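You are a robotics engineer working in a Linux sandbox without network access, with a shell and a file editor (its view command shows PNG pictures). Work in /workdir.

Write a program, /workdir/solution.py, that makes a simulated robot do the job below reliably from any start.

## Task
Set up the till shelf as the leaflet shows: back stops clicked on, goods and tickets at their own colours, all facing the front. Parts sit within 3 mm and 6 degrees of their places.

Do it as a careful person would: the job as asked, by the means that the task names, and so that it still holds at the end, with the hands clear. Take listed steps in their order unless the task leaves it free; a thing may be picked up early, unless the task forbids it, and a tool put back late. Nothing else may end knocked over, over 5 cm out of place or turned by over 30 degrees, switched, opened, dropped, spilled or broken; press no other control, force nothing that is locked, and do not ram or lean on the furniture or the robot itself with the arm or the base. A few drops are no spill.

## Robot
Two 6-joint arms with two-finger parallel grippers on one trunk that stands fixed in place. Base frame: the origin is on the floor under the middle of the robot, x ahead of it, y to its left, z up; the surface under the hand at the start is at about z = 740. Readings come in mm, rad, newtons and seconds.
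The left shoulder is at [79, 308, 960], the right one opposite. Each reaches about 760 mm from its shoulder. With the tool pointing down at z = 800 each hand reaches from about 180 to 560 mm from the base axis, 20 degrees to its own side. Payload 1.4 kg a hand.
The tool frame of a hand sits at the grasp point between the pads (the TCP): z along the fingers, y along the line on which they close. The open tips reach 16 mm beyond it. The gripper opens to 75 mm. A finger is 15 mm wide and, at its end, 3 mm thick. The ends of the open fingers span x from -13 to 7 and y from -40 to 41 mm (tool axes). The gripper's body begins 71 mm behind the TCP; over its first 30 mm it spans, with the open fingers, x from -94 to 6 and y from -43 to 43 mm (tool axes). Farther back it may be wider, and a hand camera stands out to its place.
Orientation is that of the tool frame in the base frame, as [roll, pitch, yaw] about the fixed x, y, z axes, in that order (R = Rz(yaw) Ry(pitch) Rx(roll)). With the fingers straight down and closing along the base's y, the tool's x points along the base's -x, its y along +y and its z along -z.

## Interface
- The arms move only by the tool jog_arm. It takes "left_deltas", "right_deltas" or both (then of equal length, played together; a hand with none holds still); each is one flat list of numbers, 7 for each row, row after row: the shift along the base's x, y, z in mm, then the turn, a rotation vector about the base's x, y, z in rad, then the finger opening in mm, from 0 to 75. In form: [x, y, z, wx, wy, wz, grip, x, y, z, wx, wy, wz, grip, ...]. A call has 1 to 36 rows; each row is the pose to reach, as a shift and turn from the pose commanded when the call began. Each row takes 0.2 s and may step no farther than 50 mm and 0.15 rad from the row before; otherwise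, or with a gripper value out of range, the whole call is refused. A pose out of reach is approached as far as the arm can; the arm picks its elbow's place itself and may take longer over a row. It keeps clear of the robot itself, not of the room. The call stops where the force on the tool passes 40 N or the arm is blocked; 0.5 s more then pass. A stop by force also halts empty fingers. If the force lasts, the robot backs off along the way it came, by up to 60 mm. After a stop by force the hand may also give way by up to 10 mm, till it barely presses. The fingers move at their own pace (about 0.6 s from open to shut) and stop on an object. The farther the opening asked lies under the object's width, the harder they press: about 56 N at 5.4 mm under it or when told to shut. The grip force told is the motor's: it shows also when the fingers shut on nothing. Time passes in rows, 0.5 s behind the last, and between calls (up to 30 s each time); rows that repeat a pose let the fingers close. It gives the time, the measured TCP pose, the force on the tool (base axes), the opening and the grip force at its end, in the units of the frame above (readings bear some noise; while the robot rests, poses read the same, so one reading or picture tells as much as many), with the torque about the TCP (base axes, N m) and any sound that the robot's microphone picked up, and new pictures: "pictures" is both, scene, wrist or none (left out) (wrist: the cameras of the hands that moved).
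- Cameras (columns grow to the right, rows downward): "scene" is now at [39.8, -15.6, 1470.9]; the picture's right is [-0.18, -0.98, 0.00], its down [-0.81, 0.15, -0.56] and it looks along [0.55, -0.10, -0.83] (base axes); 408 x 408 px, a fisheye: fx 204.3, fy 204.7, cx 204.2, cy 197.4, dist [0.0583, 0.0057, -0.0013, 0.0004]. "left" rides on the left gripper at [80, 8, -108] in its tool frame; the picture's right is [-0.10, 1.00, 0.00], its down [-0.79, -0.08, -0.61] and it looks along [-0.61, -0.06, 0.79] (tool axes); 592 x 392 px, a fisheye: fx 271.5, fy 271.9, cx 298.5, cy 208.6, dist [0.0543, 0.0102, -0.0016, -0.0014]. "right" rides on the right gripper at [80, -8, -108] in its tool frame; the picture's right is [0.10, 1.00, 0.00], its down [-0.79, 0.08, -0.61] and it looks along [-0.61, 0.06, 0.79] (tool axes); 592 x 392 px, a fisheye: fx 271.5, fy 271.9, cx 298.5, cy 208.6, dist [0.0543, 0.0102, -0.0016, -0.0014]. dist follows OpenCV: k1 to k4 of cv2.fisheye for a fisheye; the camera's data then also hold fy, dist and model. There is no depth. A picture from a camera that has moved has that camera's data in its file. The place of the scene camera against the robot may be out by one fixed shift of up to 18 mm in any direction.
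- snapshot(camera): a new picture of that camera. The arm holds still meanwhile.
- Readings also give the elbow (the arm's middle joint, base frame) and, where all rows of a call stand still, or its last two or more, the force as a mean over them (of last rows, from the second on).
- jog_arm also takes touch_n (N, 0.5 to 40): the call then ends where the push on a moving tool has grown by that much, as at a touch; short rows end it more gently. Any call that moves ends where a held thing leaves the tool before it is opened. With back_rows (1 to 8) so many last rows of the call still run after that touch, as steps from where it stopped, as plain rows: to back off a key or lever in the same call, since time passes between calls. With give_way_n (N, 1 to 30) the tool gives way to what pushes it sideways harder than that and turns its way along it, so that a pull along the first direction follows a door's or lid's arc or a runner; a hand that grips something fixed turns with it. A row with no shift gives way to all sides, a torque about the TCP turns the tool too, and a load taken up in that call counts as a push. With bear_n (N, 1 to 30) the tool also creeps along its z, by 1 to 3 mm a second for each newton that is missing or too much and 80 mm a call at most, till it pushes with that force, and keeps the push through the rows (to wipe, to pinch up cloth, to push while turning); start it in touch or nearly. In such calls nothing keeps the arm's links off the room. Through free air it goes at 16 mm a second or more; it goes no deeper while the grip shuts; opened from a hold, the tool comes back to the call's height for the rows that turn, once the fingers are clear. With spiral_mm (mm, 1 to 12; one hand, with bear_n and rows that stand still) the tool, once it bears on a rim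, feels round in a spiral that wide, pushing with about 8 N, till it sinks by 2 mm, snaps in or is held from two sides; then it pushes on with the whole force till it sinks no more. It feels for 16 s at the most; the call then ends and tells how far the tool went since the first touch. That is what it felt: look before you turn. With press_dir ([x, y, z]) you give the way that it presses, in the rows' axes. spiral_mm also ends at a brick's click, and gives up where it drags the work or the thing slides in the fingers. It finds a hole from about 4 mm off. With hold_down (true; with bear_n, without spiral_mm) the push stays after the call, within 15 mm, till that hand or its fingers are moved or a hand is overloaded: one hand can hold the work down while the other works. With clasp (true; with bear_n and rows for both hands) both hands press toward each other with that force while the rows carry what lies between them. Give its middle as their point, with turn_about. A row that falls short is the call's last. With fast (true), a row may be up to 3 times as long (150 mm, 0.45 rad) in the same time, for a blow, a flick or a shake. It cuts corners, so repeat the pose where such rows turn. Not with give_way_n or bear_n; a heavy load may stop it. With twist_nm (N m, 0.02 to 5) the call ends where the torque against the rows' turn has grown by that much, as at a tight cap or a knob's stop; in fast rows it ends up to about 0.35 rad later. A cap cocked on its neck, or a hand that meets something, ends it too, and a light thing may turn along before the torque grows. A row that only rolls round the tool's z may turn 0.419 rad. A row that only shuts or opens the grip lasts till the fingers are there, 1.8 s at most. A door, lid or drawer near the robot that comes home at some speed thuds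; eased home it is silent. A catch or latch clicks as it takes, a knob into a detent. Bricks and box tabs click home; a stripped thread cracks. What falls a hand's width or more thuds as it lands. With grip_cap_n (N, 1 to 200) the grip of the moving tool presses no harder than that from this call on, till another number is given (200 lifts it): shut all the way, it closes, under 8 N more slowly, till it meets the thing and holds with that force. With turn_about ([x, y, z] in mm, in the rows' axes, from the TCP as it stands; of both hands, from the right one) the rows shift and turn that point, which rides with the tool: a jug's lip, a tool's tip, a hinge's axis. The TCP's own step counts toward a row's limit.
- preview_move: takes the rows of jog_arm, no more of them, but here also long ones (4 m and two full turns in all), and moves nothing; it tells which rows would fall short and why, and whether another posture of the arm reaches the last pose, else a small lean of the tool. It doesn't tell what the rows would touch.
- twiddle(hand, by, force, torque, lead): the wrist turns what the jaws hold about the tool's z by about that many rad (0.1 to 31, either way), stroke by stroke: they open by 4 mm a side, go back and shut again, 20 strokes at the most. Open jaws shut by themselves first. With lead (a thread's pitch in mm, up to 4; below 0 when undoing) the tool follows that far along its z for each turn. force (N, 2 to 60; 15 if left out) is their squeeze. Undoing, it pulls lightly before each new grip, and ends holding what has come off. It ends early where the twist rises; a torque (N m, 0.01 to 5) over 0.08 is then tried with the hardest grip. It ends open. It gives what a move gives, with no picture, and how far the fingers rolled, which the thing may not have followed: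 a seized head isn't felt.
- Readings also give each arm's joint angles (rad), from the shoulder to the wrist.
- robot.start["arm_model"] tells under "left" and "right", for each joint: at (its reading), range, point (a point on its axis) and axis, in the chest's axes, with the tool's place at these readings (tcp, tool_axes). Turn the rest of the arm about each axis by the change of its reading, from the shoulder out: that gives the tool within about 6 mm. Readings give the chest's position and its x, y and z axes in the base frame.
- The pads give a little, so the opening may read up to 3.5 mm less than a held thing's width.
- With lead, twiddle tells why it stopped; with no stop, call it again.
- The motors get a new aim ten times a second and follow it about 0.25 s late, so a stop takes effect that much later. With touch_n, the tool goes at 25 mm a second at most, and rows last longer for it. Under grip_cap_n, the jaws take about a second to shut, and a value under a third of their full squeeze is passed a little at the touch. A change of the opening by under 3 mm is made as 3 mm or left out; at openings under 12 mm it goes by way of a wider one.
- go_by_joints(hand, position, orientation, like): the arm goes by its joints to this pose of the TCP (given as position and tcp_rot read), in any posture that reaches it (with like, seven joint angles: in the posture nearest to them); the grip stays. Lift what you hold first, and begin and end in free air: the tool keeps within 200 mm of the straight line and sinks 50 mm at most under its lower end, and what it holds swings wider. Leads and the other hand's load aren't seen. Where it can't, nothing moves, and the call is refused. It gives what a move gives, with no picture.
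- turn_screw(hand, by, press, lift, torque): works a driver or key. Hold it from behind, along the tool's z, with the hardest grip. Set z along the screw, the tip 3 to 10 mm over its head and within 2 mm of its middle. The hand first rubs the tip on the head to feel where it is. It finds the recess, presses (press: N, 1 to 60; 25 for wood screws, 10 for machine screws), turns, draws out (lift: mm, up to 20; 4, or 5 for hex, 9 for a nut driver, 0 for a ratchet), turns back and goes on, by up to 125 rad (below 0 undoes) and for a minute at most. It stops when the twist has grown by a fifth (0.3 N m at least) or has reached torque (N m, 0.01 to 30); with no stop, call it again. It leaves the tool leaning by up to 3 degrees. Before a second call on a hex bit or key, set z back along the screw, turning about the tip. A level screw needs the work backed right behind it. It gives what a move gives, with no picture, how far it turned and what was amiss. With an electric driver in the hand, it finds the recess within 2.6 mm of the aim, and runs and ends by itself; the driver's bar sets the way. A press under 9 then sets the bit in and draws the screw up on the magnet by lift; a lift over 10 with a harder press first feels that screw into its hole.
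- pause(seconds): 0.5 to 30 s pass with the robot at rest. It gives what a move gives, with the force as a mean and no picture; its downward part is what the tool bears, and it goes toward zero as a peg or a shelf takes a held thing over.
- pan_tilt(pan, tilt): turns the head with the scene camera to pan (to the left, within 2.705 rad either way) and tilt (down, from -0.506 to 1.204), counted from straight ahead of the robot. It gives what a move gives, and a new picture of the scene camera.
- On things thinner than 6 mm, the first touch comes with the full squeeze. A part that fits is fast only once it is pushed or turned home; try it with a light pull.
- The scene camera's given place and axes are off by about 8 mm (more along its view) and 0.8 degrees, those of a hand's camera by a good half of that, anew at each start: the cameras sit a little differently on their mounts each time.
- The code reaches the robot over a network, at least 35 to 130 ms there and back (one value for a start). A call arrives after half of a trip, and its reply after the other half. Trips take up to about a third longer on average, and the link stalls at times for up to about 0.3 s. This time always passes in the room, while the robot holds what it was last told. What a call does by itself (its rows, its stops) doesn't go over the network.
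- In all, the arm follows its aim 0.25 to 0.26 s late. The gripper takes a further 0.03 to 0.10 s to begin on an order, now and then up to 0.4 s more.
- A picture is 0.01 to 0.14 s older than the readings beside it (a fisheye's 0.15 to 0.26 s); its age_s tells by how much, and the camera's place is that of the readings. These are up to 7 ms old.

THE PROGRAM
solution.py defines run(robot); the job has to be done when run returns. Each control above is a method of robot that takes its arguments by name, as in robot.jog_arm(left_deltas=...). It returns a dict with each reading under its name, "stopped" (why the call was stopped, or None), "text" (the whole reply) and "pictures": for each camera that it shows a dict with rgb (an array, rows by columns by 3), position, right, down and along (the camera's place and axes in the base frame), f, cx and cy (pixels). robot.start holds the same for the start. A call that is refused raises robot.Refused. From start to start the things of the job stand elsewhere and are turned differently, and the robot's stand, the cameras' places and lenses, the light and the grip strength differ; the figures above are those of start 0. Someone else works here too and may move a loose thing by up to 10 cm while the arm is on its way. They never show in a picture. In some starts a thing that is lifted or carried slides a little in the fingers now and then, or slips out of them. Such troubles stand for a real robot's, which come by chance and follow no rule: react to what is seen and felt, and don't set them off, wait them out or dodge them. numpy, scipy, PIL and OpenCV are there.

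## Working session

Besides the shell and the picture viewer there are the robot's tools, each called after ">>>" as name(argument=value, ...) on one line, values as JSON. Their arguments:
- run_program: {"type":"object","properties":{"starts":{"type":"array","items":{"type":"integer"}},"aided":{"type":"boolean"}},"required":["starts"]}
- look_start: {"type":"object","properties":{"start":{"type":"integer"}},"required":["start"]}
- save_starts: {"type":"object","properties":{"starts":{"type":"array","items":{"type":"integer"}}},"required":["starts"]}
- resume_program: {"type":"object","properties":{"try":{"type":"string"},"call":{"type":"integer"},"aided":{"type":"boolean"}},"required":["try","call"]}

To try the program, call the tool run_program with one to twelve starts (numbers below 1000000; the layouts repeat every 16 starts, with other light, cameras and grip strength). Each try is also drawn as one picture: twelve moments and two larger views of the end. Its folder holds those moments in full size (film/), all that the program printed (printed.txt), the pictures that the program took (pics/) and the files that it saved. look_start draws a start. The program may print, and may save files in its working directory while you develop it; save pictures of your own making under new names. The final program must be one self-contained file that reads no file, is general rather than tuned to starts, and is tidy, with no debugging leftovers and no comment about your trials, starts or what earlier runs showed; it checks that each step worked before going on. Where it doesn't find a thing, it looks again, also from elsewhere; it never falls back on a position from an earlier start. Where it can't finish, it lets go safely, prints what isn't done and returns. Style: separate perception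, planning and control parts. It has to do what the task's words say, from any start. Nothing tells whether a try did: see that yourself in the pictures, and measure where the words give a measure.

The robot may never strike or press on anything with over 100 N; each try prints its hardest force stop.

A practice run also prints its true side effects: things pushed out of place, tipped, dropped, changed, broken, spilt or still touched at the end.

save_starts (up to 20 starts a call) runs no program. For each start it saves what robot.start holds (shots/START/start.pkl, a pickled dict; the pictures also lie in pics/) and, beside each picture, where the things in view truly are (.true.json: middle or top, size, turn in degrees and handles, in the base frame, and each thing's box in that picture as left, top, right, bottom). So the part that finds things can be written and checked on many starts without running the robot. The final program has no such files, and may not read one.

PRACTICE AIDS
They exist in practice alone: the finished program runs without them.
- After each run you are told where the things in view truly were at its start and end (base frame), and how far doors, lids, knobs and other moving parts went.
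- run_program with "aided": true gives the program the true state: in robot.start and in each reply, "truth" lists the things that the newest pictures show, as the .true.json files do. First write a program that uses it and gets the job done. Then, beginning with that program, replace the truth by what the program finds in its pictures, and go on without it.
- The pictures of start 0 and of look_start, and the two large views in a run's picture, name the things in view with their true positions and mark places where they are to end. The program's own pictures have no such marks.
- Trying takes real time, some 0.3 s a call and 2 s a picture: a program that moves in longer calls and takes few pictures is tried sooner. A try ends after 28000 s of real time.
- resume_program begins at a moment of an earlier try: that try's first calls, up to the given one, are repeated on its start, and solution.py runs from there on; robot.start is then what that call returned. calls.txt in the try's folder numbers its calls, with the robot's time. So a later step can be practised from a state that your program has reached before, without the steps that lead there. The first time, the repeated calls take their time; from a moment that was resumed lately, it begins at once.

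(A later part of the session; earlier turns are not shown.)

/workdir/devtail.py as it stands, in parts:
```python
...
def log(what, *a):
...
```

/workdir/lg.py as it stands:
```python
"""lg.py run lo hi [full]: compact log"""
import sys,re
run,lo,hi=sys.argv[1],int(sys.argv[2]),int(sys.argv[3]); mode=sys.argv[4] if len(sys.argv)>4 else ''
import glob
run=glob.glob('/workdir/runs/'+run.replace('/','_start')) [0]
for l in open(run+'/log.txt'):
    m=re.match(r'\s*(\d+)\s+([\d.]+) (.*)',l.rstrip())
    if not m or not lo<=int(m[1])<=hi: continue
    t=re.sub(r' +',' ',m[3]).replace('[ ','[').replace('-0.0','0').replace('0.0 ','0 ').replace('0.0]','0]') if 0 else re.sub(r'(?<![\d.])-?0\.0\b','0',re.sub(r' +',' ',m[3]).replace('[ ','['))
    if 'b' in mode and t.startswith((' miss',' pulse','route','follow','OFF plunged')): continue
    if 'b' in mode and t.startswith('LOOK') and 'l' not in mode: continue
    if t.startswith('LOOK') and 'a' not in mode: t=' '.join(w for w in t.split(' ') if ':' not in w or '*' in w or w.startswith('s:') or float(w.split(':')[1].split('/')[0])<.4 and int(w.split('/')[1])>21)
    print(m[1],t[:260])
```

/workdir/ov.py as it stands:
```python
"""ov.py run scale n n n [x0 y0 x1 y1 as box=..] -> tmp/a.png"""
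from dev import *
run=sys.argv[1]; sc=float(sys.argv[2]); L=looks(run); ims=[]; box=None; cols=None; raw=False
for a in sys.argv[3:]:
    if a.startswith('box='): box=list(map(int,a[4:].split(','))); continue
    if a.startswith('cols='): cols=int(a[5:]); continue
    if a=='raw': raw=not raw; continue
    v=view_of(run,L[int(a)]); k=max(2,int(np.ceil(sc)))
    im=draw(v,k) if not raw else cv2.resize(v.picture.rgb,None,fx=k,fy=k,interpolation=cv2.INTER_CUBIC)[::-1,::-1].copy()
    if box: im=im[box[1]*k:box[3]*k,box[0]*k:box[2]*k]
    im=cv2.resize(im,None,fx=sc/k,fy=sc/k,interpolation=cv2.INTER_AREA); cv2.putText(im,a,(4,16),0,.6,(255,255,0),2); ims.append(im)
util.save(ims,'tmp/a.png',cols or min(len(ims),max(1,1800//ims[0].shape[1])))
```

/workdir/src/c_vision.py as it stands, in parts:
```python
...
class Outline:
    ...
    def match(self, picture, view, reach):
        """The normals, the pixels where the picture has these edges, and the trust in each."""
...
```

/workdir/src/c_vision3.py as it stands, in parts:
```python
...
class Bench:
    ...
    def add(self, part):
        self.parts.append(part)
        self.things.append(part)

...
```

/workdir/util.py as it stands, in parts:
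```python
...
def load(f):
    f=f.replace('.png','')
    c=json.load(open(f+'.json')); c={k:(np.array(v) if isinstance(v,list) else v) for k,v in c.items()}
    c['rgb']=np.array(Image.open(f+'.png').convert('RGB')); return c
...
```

```bash
cd /workdir && python lg.py 022/32 50 110 bl | cut -c1-200 | head -40;  python lg.py 022/41 28 50 bl | cut -c1-200 | head -30
```

```text
50 LOOK l tool [-0.2 0.4 -0.8] [0.1 0 0] grip [0 0.4 -0.1] [0.2 0 0.2] s:0.72/754 d*:0.78/40 col 0.92 T err [0.1 -0.1 2.4] yaw 0/0 tilt 1/1
50 OFF seated right divider [1.7 0.1 4.1] [0.5 -0.5 0.3] T err [0.1 -0.1 2.4] yaw 0/0 tilt 1/1
50 RETRY the divider does not sit right
51 SETBACK the divider does not sit right
53 LOOK l tool [0 -1.7 1.9] [-0.4 0 0.1] grip [-0.2 -0.2 0] [-0.1 0.1 0] s:0.65/476 d*:0.57/74 col 0.60 T err [0 0.1 2.3] yaw 0/0 tilt 0/2
55 LOOK l tool [-0.1 0.4 -0.6] [0.1 0.1 0.1] grip [-0.6 -0.1 -0.3] [-0.1 0.3 -0.1] s:0.60/436 d*:0.51/73 col 0.60 T err [-0.5 0.3 2.0] yaw 0/0 tilt 1/2
55 OFF lined rack [0.6 -0.6 23.5] [0.3 0.6 0.2] T err [-0.5 0.3 2.0] yaw 0/0 tilt 1/2
57 LOOK l tool [0.5 -0.6 1.3] [0 -0.2 0] grip [0.8 0 0.4] [0 -0.4 0] s:0.54/433 d*:0.87/31 col 0.60 T err [0.6 -0.4 2.1] yaw 0/0 tilt 1/3
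57 OFF seen rack [0.5 0 8.6] [0.7 0.9 0.2] T err [0.6 -0.4 2.1] yaw 0/0 tilt 1/3
59 LOOK l tool [-0.3 -0.5 0.1] [0.1 0 -0.1] grip [-0.1 0 0] [-0.1 0.1 0] s:0.56/433 d*:0.93/30 col 0.64 T err [0.3 0.5 2.4] yaw 0/0 tilt 1/3
59 OFF seen rack [1.3 -0.2 5.9] [0.7 0.9 0.3] T err [0.3 0.5 2.4] yaw 0/0 tilt 1/3
60 grip 18.0 -> 18.1 N 0.2 None
62 LOOK l tool [0 0.8 -1.0] [0 0.1 0.1] s:0.75/517 d*:0.93/56 col 0.83 T err [-0.2 0.1 0.1] yaw 0/0 tilt 0/0
62 OFF left rack [1.1 0.2 -0.4] [0.4 0.2 0] T err [-0.2 0.1 0.1] yaw 0/0 tilt 0/0
62 PLAN divider [549.0 112.0 748.0] yaw 0 -> right divider [548.0 -80.0] left tilt 40 yaw 0 cost 7.6
64 LOOK l tool [-0.1 -0.5 0.2] [0 0 -0.1] s:0.74/502 d*:0.79/49 pb:0.38/42 col 0.66 T err [-0.4 0.1 0.1] yaw 0/0 tilt 0/0
64 PLAN divider [549.0 112.0 748.0] yaw 0 -> right divider [548.0 -80.0] left tilt 40 yaw 0 cost 7.6
66 LOOK l tool [0 -0.6 0.5] [0 -0.1 0] s:0.56/375 d*:0.64/55 col 0.54 T err [-0.2 -0.2 0.1] yaw 0/0 tilt 0/0
67 grip 0 -> 2.0 N 56.4 None
70 LOOK l tool [1.9 3.2 -3.5] [0.3 0.2 0] grip [0.4 0.1 0.2] [0.1 -0.2 0] s:0.81/698 d*:0.79/57 col 0.87 T err [0.7 0 -0.3] yaw -0/0 tilt 0/1
76 LOOK l tool [-1.2 -1.3 -0.5] [0 0 -0.2] grip [-0.1 -0.2 0] [-0.1 0 -0.1] s:0.79/790 d*:0.91/71 col 0.90 T err [0.1 0.1 0.1] yaw -0/0 tilt 2/1
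79 LOOK l tool [0.1 0.2 0.2] [0 0 0] grip [0.1 0.1 0] [0 0 0.1] s:0.78/755 pb:0.35/28 d*:0.72/59 col 0.89 T err [0.9 0.2 -0.6] yaw -0/0 tilt 1/1
79 OFF lined right divider [0.8 -1.2 22.1] [-0.9 1.0 -0.1] T err [0.9 0.2 -0.6] yaw -0/0 tilt 1/1
81 LOOK l tool [0.8 0.1 1.6] [-0.1 -0.1 0] grip [-0.4 -0.2 -0.1] [-0.1 0.1 -0.2] s:0.75/736 d*:0.89/37 col 0.93 T err [0.4 0 -0.2] yaw -0/0 tilt 2/1
81 OFF seen right divider [0.1 0.8 12.5] [-0.4 1.5 -0.1] T err [0.4 0 -0.2] yaw -0/0 tilt 2/1
84 LOOK l tool [1.3 1.8 -1.0] [0.1 0 0.2] grip [-0.1 0.3 -0.1] [0.1 0.1 0.2] s:0.72/765 d*:0.80/35 col 0.91 T err [0.6 0 -1.0] yaw 0/0 tilt 0/0
84 OFF seated right divider [0.9 -0.1 -0.3] [-0.1 0.2 0.1] T err [0.6 0 -1.0] yaw 0/0 tilt 0/0
85 grip 18.0 -> 18.1 N 0 None
87 SOUGHT divider [6.2 -0.4 -3.1] [-0.2 -0.6 0] support 0.76 -> 0.92
87 LOOK l tool [-0.5 -0.6 -0.6] [-0.1 0 0] s:0.79/656 d*:0.93/46 col 0.80 T err [6.4 -0.4 -2.7] yaw 0/0 tilt 1/0
87 OFF left right divider [7.2 -0.6 -3.0] [-0.4 -0.6 0] T err [6.4 -0.4 -2.7] yaw 0/0 tilt 1/0
89 LOOK l tool [-1.9 -1.1 1.2] [-0.2 0.1 0.2] s:0.78/511 d*:0.93/26 col 0.96 T err [2.4 -1.8 -4.1] yaw 1/0 tilt 3/0
89 OFF again right divider [4.1 -1.8 -4.4] [-0.1 -2.6 1.0] T err [2.4 -1.8 -4.1] yaw 1/0 tilt 3/0
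89 SETBACK the divider has not stayed in its place
89 PLAN divider [553.0 -82.0 759.0] yaw 1 -> right divider [548.0 -80.0] left tilt 40 yaw 0 cost 7.7
91 SOUGHT divider [6.1 -0.1 -3.3] [0.2 0.1 0.1] support 0.76 -> 0.87
91 LOOK l tool [2.0 1.8 -0.9] [0.4 0 -0.1] s:0.78/641 d*:0.89/52 col 0.82 T err [9.1 -0.8 -5.9] yaw 0/0 tilt 3/0
91 PLAN divider [559.0 -81.0 758.0] yaw 0 -> right divider [548.0 -80.0] left tilt 40 yaw 0 cost 7.7
93 LOOK l tool [-1.3 -1.6 -0.3] [0.1 0 -0.2] s:0.71/751 d*:0.75/58 col 0.94 T err [9.5 -1.0 -3.4] yaw 0/0 tilt 2/0
95 grip 0 -> 2.1 N 55.4 None
28 LOOK l tool [0.5 0.4 -0.6] [0.1 0 0] grip [-0.1 0.2 -0.1] [0.1 0 0.1] s:0.69/721 d*:0.92/27 col 0.92 T err [-0.9 -0.2 -0.1] yaw 0/0 tilt 0/0
28 OFF seated right divider [0.3 -0.3 0.6] [-0.2 0.4 0] T err [-0.9 -0.2 -0.1] yaw 0/0 tilt 0/0
29 grip 18.0 -> 18.0 N 0 None
31 LOOK l tool [0 1.0 -0.4] [0 0.1 0.1] s:0.75/645 d*:0.80/55 d:0.33/31 gb:0.37/85 col 0.84 T err [0.1 -0.2 0.2] yaw -0/0 tilt 1/0
31 OFF left right divider [0.4 -0.5 -0.1] [-0.6 0.3 -0.1] T err [0.1 -0.2 0.2] yaw -0/0 tilt 1/0
31 PLAN divider [555.0 152.0 748.0] yaw -0 -> left divider [555.0 -2.0] left tilt 25 yaw 0 cost 4.5
33 LOOK l tool [-0.5 -2.3 3.2] [-0.3 -0.1 0.3] s:0.65/392 d*:0.92/67 col 0.95 T err [-0.5 0.1 0.5] yaw -0/0 tilt 0/0
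33 PLAN divider [555.0 153.0 748.0] yaw -0 -> left divider [555.0 -2.0] left tilt 25 yaw 0 cost 4.4
35 SOUGHT divider [5.7 -1.3 -6.2] [-0.2 0.4 -0.2] support 0.82 -> 0.88
35 LOOK l tool [0.8 0.2 -0.3] [0 -0.1 0] s:0.52/269 d*:0.85/53 col 0.77 T err [5.3 -1.3 -5.7] yaw -0/0 tilt 1/0
37 grip 0 -> 2.0 N 58.2 None
40 LOOK l tool [0.4 1.2 -2.0] [0.2 0.2 -0.3] grip [-0.7 0.2 -0.1] [0.4 0.5 0.5] s:0.67/620 d*:0.55/68 col 0.49 T err [5.1 0.5 -7.3] yaw -0/-1 tilt 1/1
42 LOOK l tool [-0.3 -0.5 0.1] [0 0 0] grip [0.4 -0.3 0.3] [-0.1 -0.1 -0.1] s:0.69/662 d*:0.95/67 col 0.48 T err [5.7 0.3 -7.1] yaw -0/0 tilt 0/1
42 OFF lined left divider [1.9 -1.7 24.6] [0.1 0.5 -0.1] T err [5.7 0.3 -7.1] yaw -0/0 tilt 0/1
44 LOOK l tool [0.3 -0.1 0.6] [-0.1 -0.1 0] grip [-0.1 0.3 -0.1] [0.1 0.2 0.2] s:0.66/619 d*:0.54/60 col 0.50 T err [4.9 -0.3 -6.8] yaw 0/0 tilt 2/1
44 OFF seen left divider [-1.6 1.2 9.9] [1.0 1.8 0.1] T err [4.9 -0.3 -6.8] yaw 0/0 tilt 2/1
47 LOOK l tool [1.7 2.1 -0.4] [0 -0.1 0.3] grip [0 0 0] [0 0.1 0] s:0.66/614 d*:0.55/60 col 0.49 T err [5.4 0.2 -6.6] yaw 0/0 tilt 0/1
47 OFF seated left divider [-1.4 1.1 12.1] [-0.1 0.4 0.1] T err [5.4 0.2 -6.6] yaw 0/0 tilt 0/1
47 RETRY the divider does not sit right
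50 LOOK l tool [-1.2 -0.6 -0.9] [0 0.2 -0.1] grip [-0.5 0 -0.2] [0.1 0 -0.1] s:0.62/606 d*:0.59/68 col 0.47 T err [4.9 0.6 -7.7] yaw 0/0 tilt 1/0
```

```bash
cd /workdir && for s in 38 46; do echo == $s; grep "SETBACK\|RETRY\|SOUGHT\|!!" runs/022_start$s/log.txt | awk '{k=$0; sub(/^ *[0-9]+ +[0-9.]+ /,"",k); if(k==p){n++} else {if(n>0)print "   x" n; n=0; print}; p=k}' | head -48 | cut -c1-140; done
```

```text
== 38
  49   63.0 SOUGHT divider [ 4.0 -1.8 -8.1] [-0.8  0.1 -0.1] support 0.58 -> 0.84
  51   66.1 SETBACK the divider has not stayed in its place
  65   82.3 SOUGHT divider [-1.1 -0.2  5.3] [-0.2 -2.3 -0.6] support 0.70 -> 0.85
  65   82.3 RETRY the divider has gone down beside its place
  79   97.5 RETRY the divider does not sit right
  88  106.1 RETRY the divider has gone down beside its place
  89  108.3 SETBACK the divider has gone down beside its place
 105  124.4 RETRY the divider has gone down beside its place
   x2
 124  143.2 SETBACK the divider has gone down beside its place
 136  153.2 RETRY the divider has gone down beside its place
   x2
 153  169.9 SETBACK the divider has gone down beside its place
 165  179.9 RETRY the divider has gone down beside its place
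   x1
 186  200.1 SOUGHT divider [ 6.4 -1.8 -7.7] [-0.3  1.4 -0.1] support 0.85 -> 0.93
 195  212.8 SOUGHT divider [-26.4  -0.4   0.1] [-0.2 31.3 -0.5] support 0.45 -> 0.73
 199  219.9 SOUGHT divider [-3.0  0.7 17.1] [  0.6 -16.8   0.4] support 0.26 -> 0.85
 233  268.1 !! ['heard: snap']
   x2
 436  536.0 SOUGHT blue box [-0.5 -0.0 -0.2] [-0.0  0.5 -0.1] support 0.81 -> 0.91
 444  545.6 SOUGHT blue box [-0.1  0.0  0.0] [0.0 0.1 0.1] support 0.91 -> 0.91
 452  555.1 SOUGHT blue box [-0.2  0.0  0.0] [0.0 0.2 0.0] support 0.90 -> 0.90
 478  585.4 SOUGHT blue box [-0.5  0.1  0.1] [0.1 0.2 0.2] support 0.84 -> 0.83
 486  595.0 SOUGHT blue box [-0.2  0.1  0.0] [0.1 0.1 0.2] support 0.79 -> 0.77
 496  606.9 SOUGHT blue box [-16.0  -0.3   3.4] [-0.2  8.1  0.2] support 0.37 -> 0.85
 504  617.1 SOUGHT blue box [-0.1  0.0 -0.0] [0.0 0.0 0.1] support 0.85 -> 0.84
 505  619.7 !! ['left hand out of reach, approached as far as the arm can: row 6 (row 6: joint 4 at its end (1 is at the shoulder); short by
 513  628.9 !! ['left hand out of reach, approached as far as the arm can: row 4 (row 4: joint 4 at its end (1 is at the shoulder); short by
 522  638.0 RETRY the blue box has slid too far in the fingers
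   x2
 630  778.6 SETBACK the blue box has slid too far in the fingers
 734  918.6 RETRY the blue box has slid too far in the fingers
   x2
 740  928.3 SETBACK the blue box has slid too far in the fingers
 946 1243.3 RETRY the blue box does not go in
   x2
1361 1891.3 SETBACK the blue box does not go in
1481 2079.4 SOUGHT blue box [-0.1 -0.1 -0.1] [0.0 0.1 0.1] support 0.83 -> 0.82
1567 2215.9 RETRY the blue box does not go in
   x1
1903 2773.6 SOUGHT blue box [-0.3 -0.2 -0.1] [-0.2  0.2  0.3] support 0.83 -> 0.89
1913 2790.0 RETRY the blue box has slid too far in the fingers
1914 2792.3 SETBACK the blue box has slid too far in the fingers
1950 2843.2 RETRY the blue box has slid too far in the fingers
1953 2848.8 SOUGHT blue box [-0.4  0.3 -0.5] [ 0.3 -0.2  0.7] support 0.75 -> 0.73
1953 2848.8 RETRY the blue box has slid too far in the fingers
1956 2852.8 SOUGHT blue box [-25.5  -0.4  12.8] [ 1.0 14.3  2.5] support 0.01 -> 0.74
== 46
  95  154.5 !! ['heard: snap']
   x2
 423  624.5 SOUGHT blue ticket [ 0.4 -0.0 -0.5] [0.1 1.7 0.1] support 0.96 -> 0.97
 469  692.5 SOUGHT pink ticket [ 0.6  0.0 -0.3] [ 0.0  0.6 -0.1] support 0.88 -> 0.87
```

```bash
cd /workdir && python lg.py 022/38 405 528 bl | cut -c1-210 | head -90
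```

```text
405 grip 0 -> 48.6 N 17.6 None
408 LOOK l tool [-0.5 0.3 -1.3] [-0.5 0.2 0.4] grip [0.9 0 -0.9] [0.1 0.1 0] s:0.76/298 bb*:0.89/184 col 0.96 T err [0.8 0.4 -2.0] yaw 0/0 tilt 0/1
411 LOOK l tool [0.1 -0.8 -0.2] [-0.1 0 -0.2] grip [0 0 0] [0 0 0] s:0.80/321 bb*:0.87/185 col 0.96 T err [0 0.2 -2.2] yaw 0/-1 tilt 1/1
411 OFF lined front blue box [-2.6 -0.6 59.2] [-0.8 -0.5 0.1] T err [0 0.2 -2.2] yaw 0/-1 tilt 1/1
413 LOOK l tool [0.3 -0.5 0.4] [0 -0.1 -0.1] grip [0 0 0] [0.1 0 0] s:0.79/341 bb*:0.81/181 col 0.96 T err [-0.2 0.1 -2.1] yaw 0/-1 tilt 2/2
413 OFF seen front blue box [-8.0 -0.7 45.3] [-0.8 1.7 0.1] T err [-0.2 0.1 -2.1] yaw 0/-1 tilt 2/2
418 LOOK l tool [-0.2 -0.3 -0.5] [0 0.1 0] grip [0.3 -0.2 -0.3] [-0.1 -0.2 -0.2] s:0.84/343 bb*:0.87/154 col 0.96 T err [0.3 0 -2.2] yaw -0/0 tilt 0/1
418 OFF lined front blue box [2.0 -0.3 17.2] [-0.3 0.3 0] T err [0.3 0 -2.2] yaw -0/0 tilt 0/1
420 LOOK l tool [0.5 -0.4 0.6] [0 -0.1 -0.1] grip [-1.7 0.3 0.4] [0.1 0.9 -0.1] s:0.82/367 bb*:0.86/155 col 0.97 T err [0.8 0 -1.9] yaw -0/-1 tilt 2/2
420 OFF seen front blue box [-1.3 -0.2 11.5] [-0.2 2.0 -0.1] T err [0.8 0 -1.9] yaw -0/-1 tilt 2/2
428 LOOK l tool [-0.6 0.2 -0.2] [0 0.1 0.1] grip [-8.2 -0.1 1.5] [0 4.2 -0.1] s:0.84/381 bb*:0.87/164 col 0.97 T err [0.4 0.1 -2.5] yaw -0/-1 tilt 4/4
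436 SOUGHT blue box [-0.5 0 -0.2] [0 0.5 -0.1] support 0.81 -> 0.91
436 LOOK l tool [-0.2 0.1 -0.3] [0 0.1 0] grip [-9.2 -0.1 1.7] [-0.1 4.9 -0.1] s:0.80/321 bb*:0.90/177 col 0.96 T err [0.6 0.3 -2.9] yaw -0/0 tilt 5/5
444 SOUGHT blue box [-0.1 0 0] [0 0.1 0.1] support 0.91 -> 0.91
444 LOOK l tool [-0.2 -0.3 0.4] [0 -0.1 -0.1] grip [-10.3 -0.1 2.2] [0 5.3 0.2] s:0.82/270 bb*:0.92/195 col 0.96 T err [0.4 0.5 -1.6] yaw 0/0 tilt 5/5
452 SOUGHT blue box [-0.2 0 0] [0 0.2 0] support 0.90 -> 0.90
452 LOOK l tool [0 -0.3 -0.1] [0 0 0] grip [-11.7 0 2.4] [0 6.1 0.1] s:0.85/220 bb*:0.90/197 col 0.96 T err [0.6 0.8 -1.8] yaw 0/0 tilt 6/6
452 OFF lined front blue box [-3.1 0.6 10.8] [-0.2 5.6 0.4] T err [0.6 0.8 -1.8] yaw 0/0 tilt 6/6
454 LOOK l tool [0.1 -0.1 1.0] [0 -0.1 0] grip [-3.2 0.1 1.0] [0 1.7 0] s:0.82/208 bb*:0.93/209 col 0.94 T err [0.3 -0.1 -2.4] yaw 0/0 tilt 8/8
454 OFF seen front blue box [-5.5 0.7 10.4] [-0.2 7.5 0.4] T err [0.3 -0.1 -2.4] yaw 0/0 tilt 8/8
462 LOOK l tool [-0.3 1.0 -0.9] [0 0.1 0.2] grip [-13.1 -0.4 3.5] [-0.1 6.1 0] s:0.80/149 bb*:0.78/277 col 0.94 T err [1.2 -0.1 -0.9] yaw 1/0 tilt 5/7
470 LOOK l tool [-0.2 -0.3 0.1] [0 0 0] grip [-12.1 -0.2 2.5] [-0.2 6.3 0] s:0.84/125 bb*:0.83/271 col 0.93 T err [1.0 -0.2 -1.0] yaw 0/0 tilt 5/7
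478 SOUGHT blue box [-0.5 0.1 0.1] [0.1 0.2 0.2] support 0.84 -> 0.83
478 LOOK l tool [-0.1 0.7 -0.1] [0 0 0.2] grip [-13.0 -0.2 2.7] [0 6.7 0] s:0.87/102 bb*:0.82/276 col 0.94 T err [0.8 -0.3 -0.9] yaw 0/0 tilt 6/7
486 SOUGHT blue box [-0.2 0.1 0] [0.1 0.1 0.2] support 0.79 -> 0.77
486 LOOK l tool [-0.2 -0.9 -0.5] [-0.1 0.1 -0.1] grip [-13.8 -0.1 2.7] [0 7.1 0.3] s:0.83/76 bb*:0.77/316 col 0.95 T err [0.7 0.6 -0.7] yaw 0/0 tilt 6/7
486 OFF lined front blue box [-4.4 0.4 11.9] [-0.1 5.9 0.4] T err [0.7 0.6 -0.7] yaw 0/0 tilt 6/7
488 LOOK l tool [0.3 -0.2 1.3] [0 -0.2 0] grip [-6.9 0 2.2] [-0.1 3.6 -0.1] s:0.86/78 bb*:0.85/317 col 0.94 T err [0.7 0.6 -0.3] yaw 0/0 tilt 9/10
488 OFF seen front blue box [-7.6 0.5 11.8] [-0.1 9.1 0.2] T err [0.7 0.6 -0.3] yaw 0/0 tilt 9/10
496 SOUGHT blue box [-16.0 -0.3 3.4] [-0.2 8.1 0.2] support 0.37 -> 0.85
496 LOOK l tool [0.2 0.4 -1.7] [0 0.3 0.1] grip [-16.1 -0.3 3.4] [-0.2 8.1 0.3] s:0.80/55 bb*:0.85/296 col 0.89 T err [0.5 1.0 -0.3] yaw 1/0 tilt 7/8
504 SOUGHT blue box [-0.1 0 0] [0 0 0.1] support 0.85 -> 0.84
504 LOOK l tool [0.2 0.2 -0.6] [-0.1 0 0] grip [-13.2 0.1 2.6] [0.1 6.7 0.2] s:0.21/39 bb*:0.85/318 col 0.90 T err [1.1 0.9 -0.1] yaw 0/0 tilt 5/6
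505 !! ['left hand out of reach, approached as far as the arm can: row 6 (row 6: joint 4 at its end (1 is at the shoulder); short by 4.0 mm and 0.017 rad)']
512 LOOK l tool [0.2 -0.4 -0.6] [0 0 -0.1] grip [-6.4 0 1.4] [0 3.2 0.1] s:0.07/45 bb*:0.76/331 col 0.90 T err [0.8 1.0 -0.6] yaw 0/0 tilt 4/5
513 !! ['left hand out of reach, approached as far as the arm can: row 4 (row 4: joint 4 at its end (1 is at the shoulder); short by 5.0 mm and 0.035 rad)']
520 LOOK l tool [0 1.2 -0.5] [0 0 0.2] grip [3.1 0.1 -0.9] [0 -1.5 -0.1] s:0.07/39 bb*:0.79/321 col 0.90 T err [1.1 0.2 -0.6] yaw 0/0 tilt 6/6
520 OFF lined front blue box [-7.8 1.3 13.0] [0.2 5.7 0.2] T err [1.1 0.2 -0.6] yaw 0/0 tilt 6/6
522 LOOK l tool [0.4 -0.1 1.4] [0 -0.2 -0.1] grip [3.9 0 -1.1] [0 -2.0 0] s:0.44/41 bb*:0.84/315 col 0.90 T err [0.9 1.0 -1.0] yaw 0/0 tilt 6/7
522 OFF seen front blue box [-7.5 2.0 12.7] [0.1 6.2 0.2] T err [0.9 1.0 -1.0] yaw 0/0 tilt 6/7
522 RETRY the blue box has slid too far in the fingers
525 LOOK l tool [-0.6 -0.3 -1.1] [-0.1 0.2 0] grip [7.6 0.1 -1.8] [0.1 -3.9 0.1] s:1.00/11 bb*:0.86/305 col 0.90 T err [2.5 0.1 -0.7] yaw -0/-1 tilt 3/4
```

```bash
cd /workdir && cat > tmp/st.py <<'EOF'
import sys,re,glob,numpy as np,collections
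np.set_printoptions(precision=1,suppress=True,floatmode='fixed')
D=collections.OrderedDict()
for f in sorted(glob.glob('runs/%s*/log.txt'%sys.argv[1])):
    for l in open(f):
        m=re.match(r'\s*(\d+)\s+[\d.]+ OFF (\w+) (.*?) \[(.*?)\] \[(.*?)\] T err \[(.*?)\] yaw (\S+)/(\S+) tilt (\S+)/(\S+)',l)
        if m and m[3] not in('desk','rack') and m[2] in ('lined','seen','seated'): D.setdefault((m[3],f.split('start')[1][:-8]),[]).append([*map(float,m[6].split()),float(m[7])-float(m[8]),float(m[9])-float(m[10])])
for k in sorted(D):
    v=np.array(D[k]); print('%-30s %s n=%3d'%(*k,len(v)),'first',np.median(v[:6],0))
EOF
python tmp/st.py 022 | grep -v divider
```

```text
back stop of the blue lane     37 n=  2 first [-1.1  0.6  0.2  0.0  0.0]
back stop of the blue lane     38 n=  2 first [-0.6  0.6  0.0  0.0  0.0]
back stop of the blue lane     46 n=  2 first [-0.4  0.2 -0.5 -1.0  0.0]
back stop of the green lane    37 n=  2 first [-0.2  0.1 -1.1 -1.0 -0.5]
back stop of the green lane    38 n=  2 first [-0.4  0.7 -0.5  0.0 -1.0]
back stop of the green lane    46 n=  2 first [ 0.3  0.3 -0.6  0.0 -0.5]
back stop of the pink lane     37 n=  2 first [-0.4 -0.3 -0.7 -0.5 -0.5]
back stop of the pink lane     38 n=  2 first [-0.3 -0.1 -0.9  0.0  0.0]
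back stop of the pink lane     46 n=  2 first [ 0.0 -0.4 -0.5 -0.5  0.5]
blue ticket                    35 n=  2 first [ 0.3  0.3 -0.4  0.0  0.0]
blue ticket                    37 n= 31 first [ 0.8 -0.2 -0.9  0.0  0.0]
blue ticket                    46 n=  2 first [ 0.7 -0.2 -0.2  0.5  0.5]
front blue box                 35 n=  7 first [ 0.8  0.2 -2.1  0.0  0.0]
front blue box                 37 n=  9 first [ 0.3 -0.2 -1.0  1.0 -1.0]
front blue box                 38 n= 16 first [ 0.3  0.1 -2.2  0.5  0.0]
front blue box                 46 n= 13 first [ 0.6  0.5 -1.8 -1.0  0.5]
front green bottle             35 n=  9 first [-0.8  0.5 -0.8  0.0  0.0]
front green bottle             46 n=  9 first [ 0.0  0.5 -1.1  0.0  0.0]
front pink bottle              35 n=  9 first [-0.8  0.4 -0.9  0.0 -1.0]
front pink bottle              37 n=  9 first [-0.6 -0.2 -1.1  1.0  0.0]
front pink bottle              46 n=  9 first [-0.3  0.3 -1.1  0.0  0.0]
green ticket                   37 n= 77 first [ 1.2 -0.4 -1.1  0.0  0.0]
green ticket                   46 n=  2 first [ 1.2  0.2 -0.7  0.0  0.0]
pink ticket                    35 n=  2 first [ 0.6 -0.3 -0.4  0.0  0.5]
pink ticket                    37 n=164 first [ 1.4  0.2 -0.5  0.0 -1.0]
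pink ticket                    46 n=  3 first [ 1.3  0.4 -1.0  0.0 -1.0]
rear blue box                  37 n=  5 first [ 0.3  0.3 -2.1  1.0 -1.0]
rear blue box                  38 n= 11 first [ 0.9  0.2 -1.6  1.0 -1.0]
rear blue box                  46 n=  5 first [ 1.0  0.7 -0.8  0.0 -1.0]
rear green bottle              37 n=  7 first [-0.4  0.5 -0.9  0.0  0.0]
rear green bottle              38 n=  7 first [-0.8  0.8 -0.6  0.0  0.0]
rear green bottle              46 n=  7 first [ 0.0  0.8 -1.3  0.0  0.0]
rear pink bottle               35 n= 14 first [-0.2  0.3 -1.3  0.0 -0.5]
rear pink bottle               37 n=  7 first [-0.9  0.2 -0.3  0.0  0.0]
rear pink bottle               38 n=  7 first [-0.8  0.0 -1.0  2.5  0.0]
rear pink bottle               46 n=  7 first [-0.1  0.4 -0.8  0.0  0.0]
```

```bash
cd /workdir && python - <<'EOF'
import pickle
L=pickle.load(open('runs/022_start46/log.pkl','rb'))
t=[e for e in L if e[0]=='truth'][0][2]
seen=set()
for e in L:
    if e[0]=='truth':
        for x in e[2]:
            if x['name'] not in seen: seen.add(x['name']); print({k:v for k,v in x.items() if k not in('box',)})
EOF
python ov.py runs/022_start38 2 cols=2 411 420 && echo ok
```

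```text
{'name': 'shelf divider', 'centre': [540.0, 103.0, 775.0], 'size': [3.0, 166.0, 55.0], 'yaw': -90.0, 'tilt': 0, 'foot_top_z': [748.0, 803.0]}
{'name': 'bubble mix bottle', 'centre': [566.0, -305.0, 801.0], 'size': [50.0, 50.0, 122.0], 'yaw': -105.0, 'tilt': 0, 'foot_top_z': [740.0, 862.0]}
{'name': 'pink price ticket', 'centre': [585.0, 175.0, 769.0], 'size': [48.0, 3.0, 42.0], 'yaw': -90.0, 'tilt': 0, 'foot_top_z': [748.0, 790.0]}
{'name': 'cotton bud box', 'centre': [685.0, -215.0, 799.0], 'size': [77.0, 36.0, 118.0], 'yaw': -125.0, 'tilt': 0, 'foot_top_z': [740.0, 858.0]}
{'name': 'blue price ticket', 'centre': [465.0, 175.0, 769.0], 'size': [48.0, 3.0, 42.0], 'yaw': -90.0, 'tilt': 0, 'foot_top_z': [748.0, 790.0]}
{'name': 'hand gel bottle', 'centre': [431.0, -265.0, 803.0], 'size': [63.0, 38.0, 126.0], 'yaw': -128.0, 'tilt': 0, 'foot_top_z': [740.0, 866.0]}
{'name': 'green price ticket', 'centre': [525.0, 175.0, 769.0], 'size': [48.0, 3.0, 42.0], 'yaw': -90.0, 'tilt': 0, 'foot_top_z': [748.0, 790.0]}
{'name': 'back stop', 'centre': [441.0, 268.0, 774.0], 'size': [40.0, 23.0, 68.0], 'yaw': -61.0, 'tilt': 0, 'foot_top_z': [740.0, 808.0]}
{'name': 'till shelf', 'centre': [534.0, -100.0, 774.0], 'size': [214.0, 185.0, 69.0], 'yaw': -90.0, 'tilt': 0, 'foot_top_z': [740.0, 809.0]}
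{'name': 'leaflet', 'centre': [899.0, -157.0, 873.0], 'size': [420.0, 193.0, 265.0], 'yaw': -85.0, 'tilt': 0, 'foot_top_z': [740.0, 1005.0]}
ok
```

View /workdir/tmp/a.png

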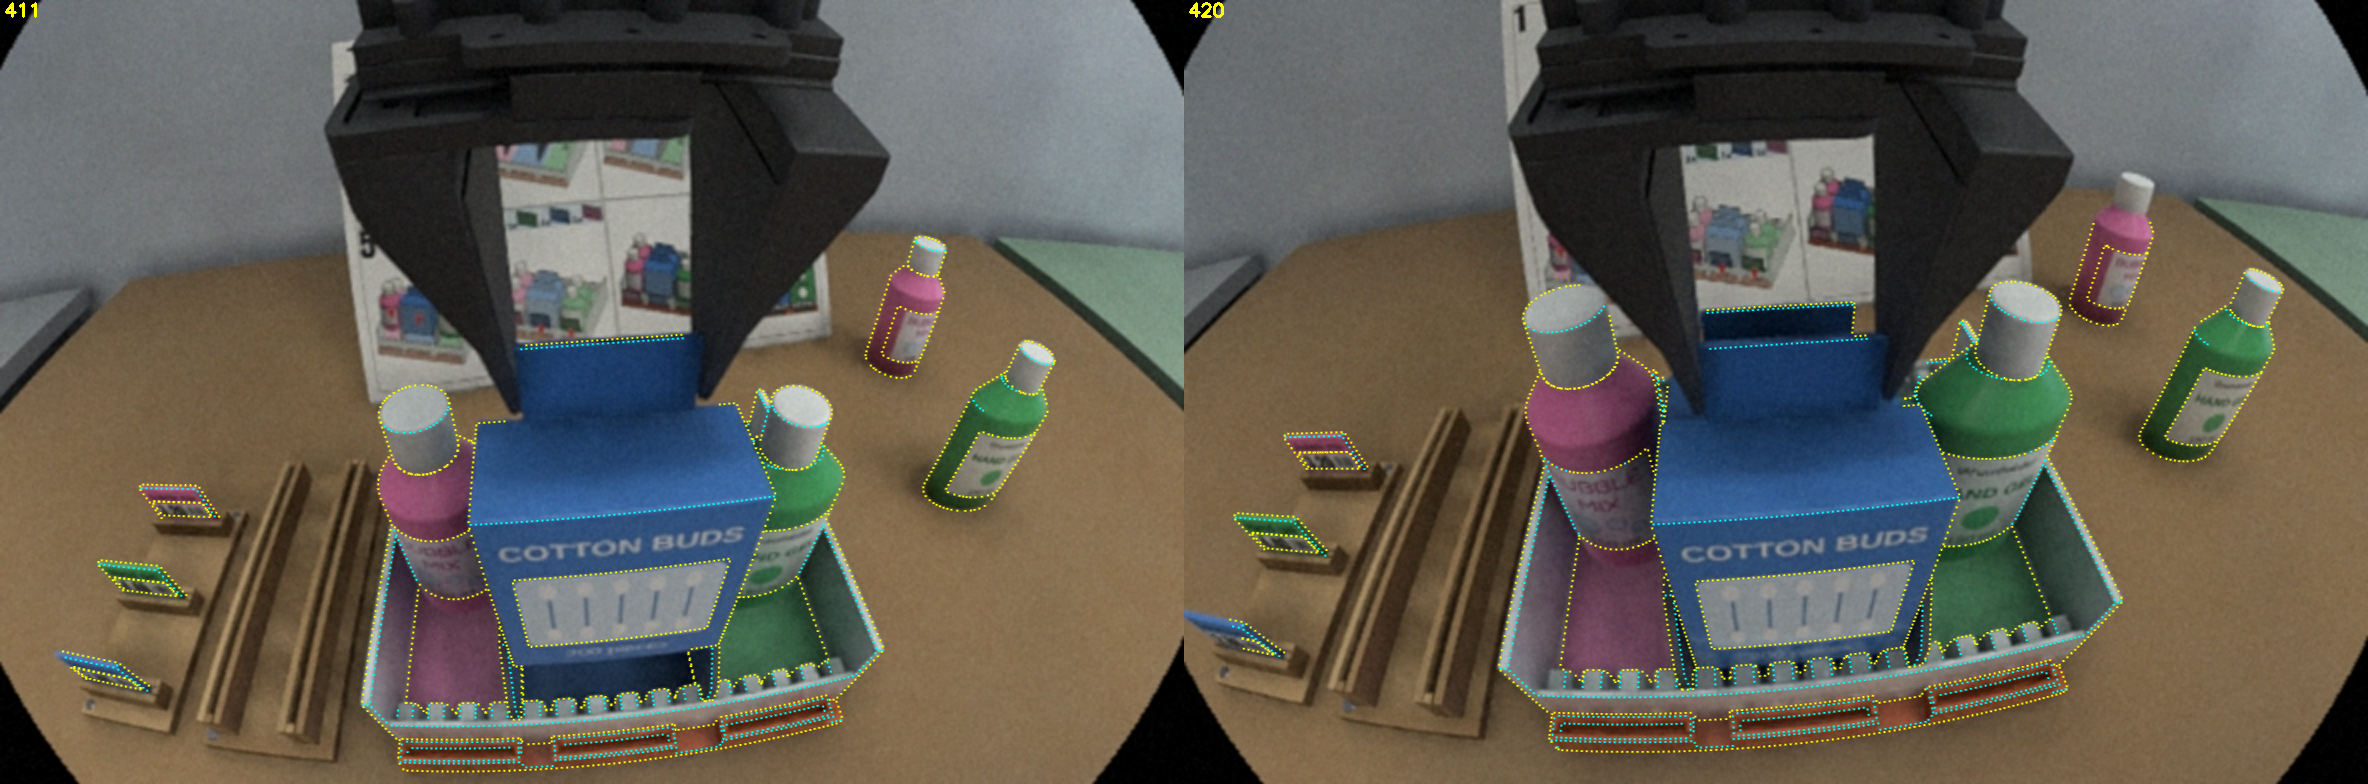

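```bash
cd /workdir && for s in 37; do echo == $s; grep "SETBACK\|RETRY\|!!\|PLAN" runs/022_start$s/log.txt | awk '{k=$0; sub(/^ *[0-9]+ +[0-9.]+ /,"",k); k=substr(k,1,22); if(k==p){n++} else {if(n>0)printf " x%d", n; n=0; printf "\n%s", substr($0,1,120)}; p=k}' | sed 's/  */ /g' | awk '$1>1020' | head -64; done
```

```text
== 37
1188 1327.7 SETBACK the divider does not go in
1355 1503.4 RETRY the divider does not go in x2
1685 1847.5 SETBACK the divider does not go in
1855 2024.9 RETRY the divider does not go in x2
2198 2386.4 SETBACK the divider does not go in
2356 2561.1 RETRY the divider has gone down beside its place
2540 2757.0 RETRY the divider does not go in x1
2722 2949.9 SETBACK the divider does not go in
2904 3143.3 RETRY the divider does not go in x2
3258 3525.8 SETBACK the divider does not go in
3403 3690.3 RETRY the divider does not go in
3454 3744.6 RETRY the divider has gone down beside its place x1
3467 3758.6 SETBACK the divider has gone down beside its place
3476 3766.9 RETRY the divider has gone down beside its place x1
3498 3789.1 PLAN back stop [340.0 702.0 740.0] yaw -15 -> back stop of the green lane [516.0 247.0] left tilt 20 yaw 0 c
3500 3792.9 PLAN back stop [332.0 702.0 740.0] yaw -24 -> back stop of the green lane [516.0 247.0] left tilt 20 yaw 0 c
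3502 3795.1 PLAN back stop [331.0 702.0 740.0] yaw -23 -> back stop of the green lane [516.0 247.0] left tilt 20 yaw 0 c
3518 3819.3 !! ['heard: snap']
3521 3822.2 PLAN back stop [607.0 576.0 740.0] yaw 35 -> back stop of the blue lane [510.0 323.0] left tilt 30 yaw 0 cos x1
3543 3852.7 !! ['heard: snap']
3546 3855.7 PLAN back stop [646.0 661.0 740.0] yaw 31 -> back stop of the pink lane [537.0 394.0] left tilt 45 yaw 0 cos
3548 3859.5 PLAN back stop [648.0 663.0 740.0] yaw 31 -> back stop of the pink lane [537.0 394.0] left tilt 45 yaw 0 cos
3568 3885.1 !! ['heard: snap']
3571 3888.2 PLAN blue box [495.0 38.0 740.0] yaw 22 -> rear blue box [480.0 323.0] left tilt 25 yaw 0 cost 7.4 x1
3604 3935.1 PLAN green bottle [412.0 131.0 740.0] yaw -13 -> rear green bottle [484.0 246.0] left tilt 20 yaw 0 cost 5.2
3606 3940.6 PLAN green bottle [413.0 131.0 740.0] yaw -11 -> rear green bottle [484.0 246.0] left tilt 20 yaw 0 cost 5.2
3638 3977.0 PLAN pink bottle [682.0 15.0 740.0] yaw -2 -> rear pink bottle [499.0 393.0] left tilt 55 yaw -12 cost 21.7 x1
3673 4021.0 PLAN blue box [665.0 250.0 740.0] yaw 25 -> front blue box [442.0 322.0] left tilt 45 yaw 0 cost 13.5 x1
3746 4114.9 !! ['left hand out of reach, approached as far as the arm can: row 3 (row 3: joint 4 at its end (1 is at the
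3763 4135.4 RETRY the blue box has slid too far in the fingers x2
3770 4149.0 SETBACK the blue box has slid too far in the fingers
3772 4153.9 RETRY the left arm is held up x2
3778 4163.6 SETBACK the left arm is held up
3779 4165.6 !! ["left hand out of reach, approached as far as the arm can: row 7 (row 7: the arm would meet the robot's 
3780 4166.4 RETRY the left arm is held up
3781 4170.6 !! ["left hand out of reach, approached as far as the arm can: row 15 (row 15: the arm would meet the robot'
3781 4170.6 RETRY the left arm was stopped: stopped in row 16 (left hand): the held thing left the tool; the commanded p
3781 4170.6 SETBACK the left arm was stopped: stopped in row 16 (left hand): the held thing left the tool; the commanded
3789 4182.5 PLAN blue box [284.0 101.0 740.0] yaw 45 -> front blue box [442.0 322.0] left tilt 20 yaw 0 cost 6.8
3793 4191.7 SETBACK the blue box is not where it was
3800 4202.3 PLAN green bottle [317.0 204.0 740.0] yaw 27 -> front green bottle [445.0 245.0] left tilt 20 yaw 0 cost 5.2
3804 4210.2 SETBACK the green bottle is not where it was
3827 4251.2 SETBACK no green bottle is to be found x2
3879 4330.0 PLAN pink bottle [501.0 160.0 740.0] yaw -9 -> front pink bottle [448.0 392.0] left tilt 20 yaw 0 cost 1.5 x1
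3961 4426.4 PLAN blue box [286.0 101.0 740.0] yaw 45 -> front blue box [442.0 322.0] left tilt 20 yaw 0 cost 6.8
3965 4435.5 SETBACK the blue box is not where it was
3975 4449.0 PLAN blue box [286.0 95.0 740.0] yaw 45 -> front blue box [442.0 322.0] left tilt 20 yaw 0 cost 6.8
3979 4458.0 SETBACK the blue box is not where it was
3989 4471.6 PLAN blue box [286.0 95.0 740.0] yaw 45 -> front blue box [442.0 322.0] left tilt 20 yaw 0 cost 6.8
3993 4480.7 SETBACK the blue box is not where it was
4014 4516.5 SETBACK no blue box is to be found
4035 4550.5 SETBACK no green bottle is to be found x3
4108 4663.2 PLAN blue ticket [418.0 590.0 748.0] yaw 1 -> blue ticket [406.0 321.0] left tilt 38 yaw 0 cost 22.0
4110 4667.6 PLAN blue ticket [417.0 589.0 748.0] yaw 1 -> blue ticket [406.0 321.0] left tilt 38 yaw 0 cost 22.0
4124 4688.2 !! ['stopped in row 3 (left hand): the force on the tool passed its limit at 40 N (the readings are from aft
4124 4688.2 RETRY the left arm was stopped: stopped in row 3 (left hand): the force on the tool passed its limit at 40 N
4138 4705.1 !! ['stopped in row 3 (left hand): the force on the tool passed its limit at 40 N (the readings are from aft
4138 4705.1 RETRY the left arm was stopped: stopped in row 3 (left hand): the force on the tool passed its limit at 40 N
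4154 4723.9 !! ['stopped in row 3 (left hand): the force on the tool passed its limit at 40 N (the readings are from aft
4154 4723.9 RETRY the left arm was stopped: stopped in row 3 (left hand): the force on the tool passed its limit at 40 N
4155 4725.4 SETBACK the left arm was stopped: stopped in row 3 (left hand): the force on the tool passed its limit at 40
4190 4765.9 PLAN blue ticket [418.0 589.0 748.0] yaw 1 -> blue ticket [406.0 321.0] left tilt 38 yaw 0 cost 22.0 x1
4216 4803.4 !! ['stopped in row 3 (left hand): the force on the tool passed its limit at 40 N (the readings are from aft
4216 4803.4 RETRY the left arm was stopped: stopped in row 3 (left hand): the force on the tool passed its limit at 40 N
```

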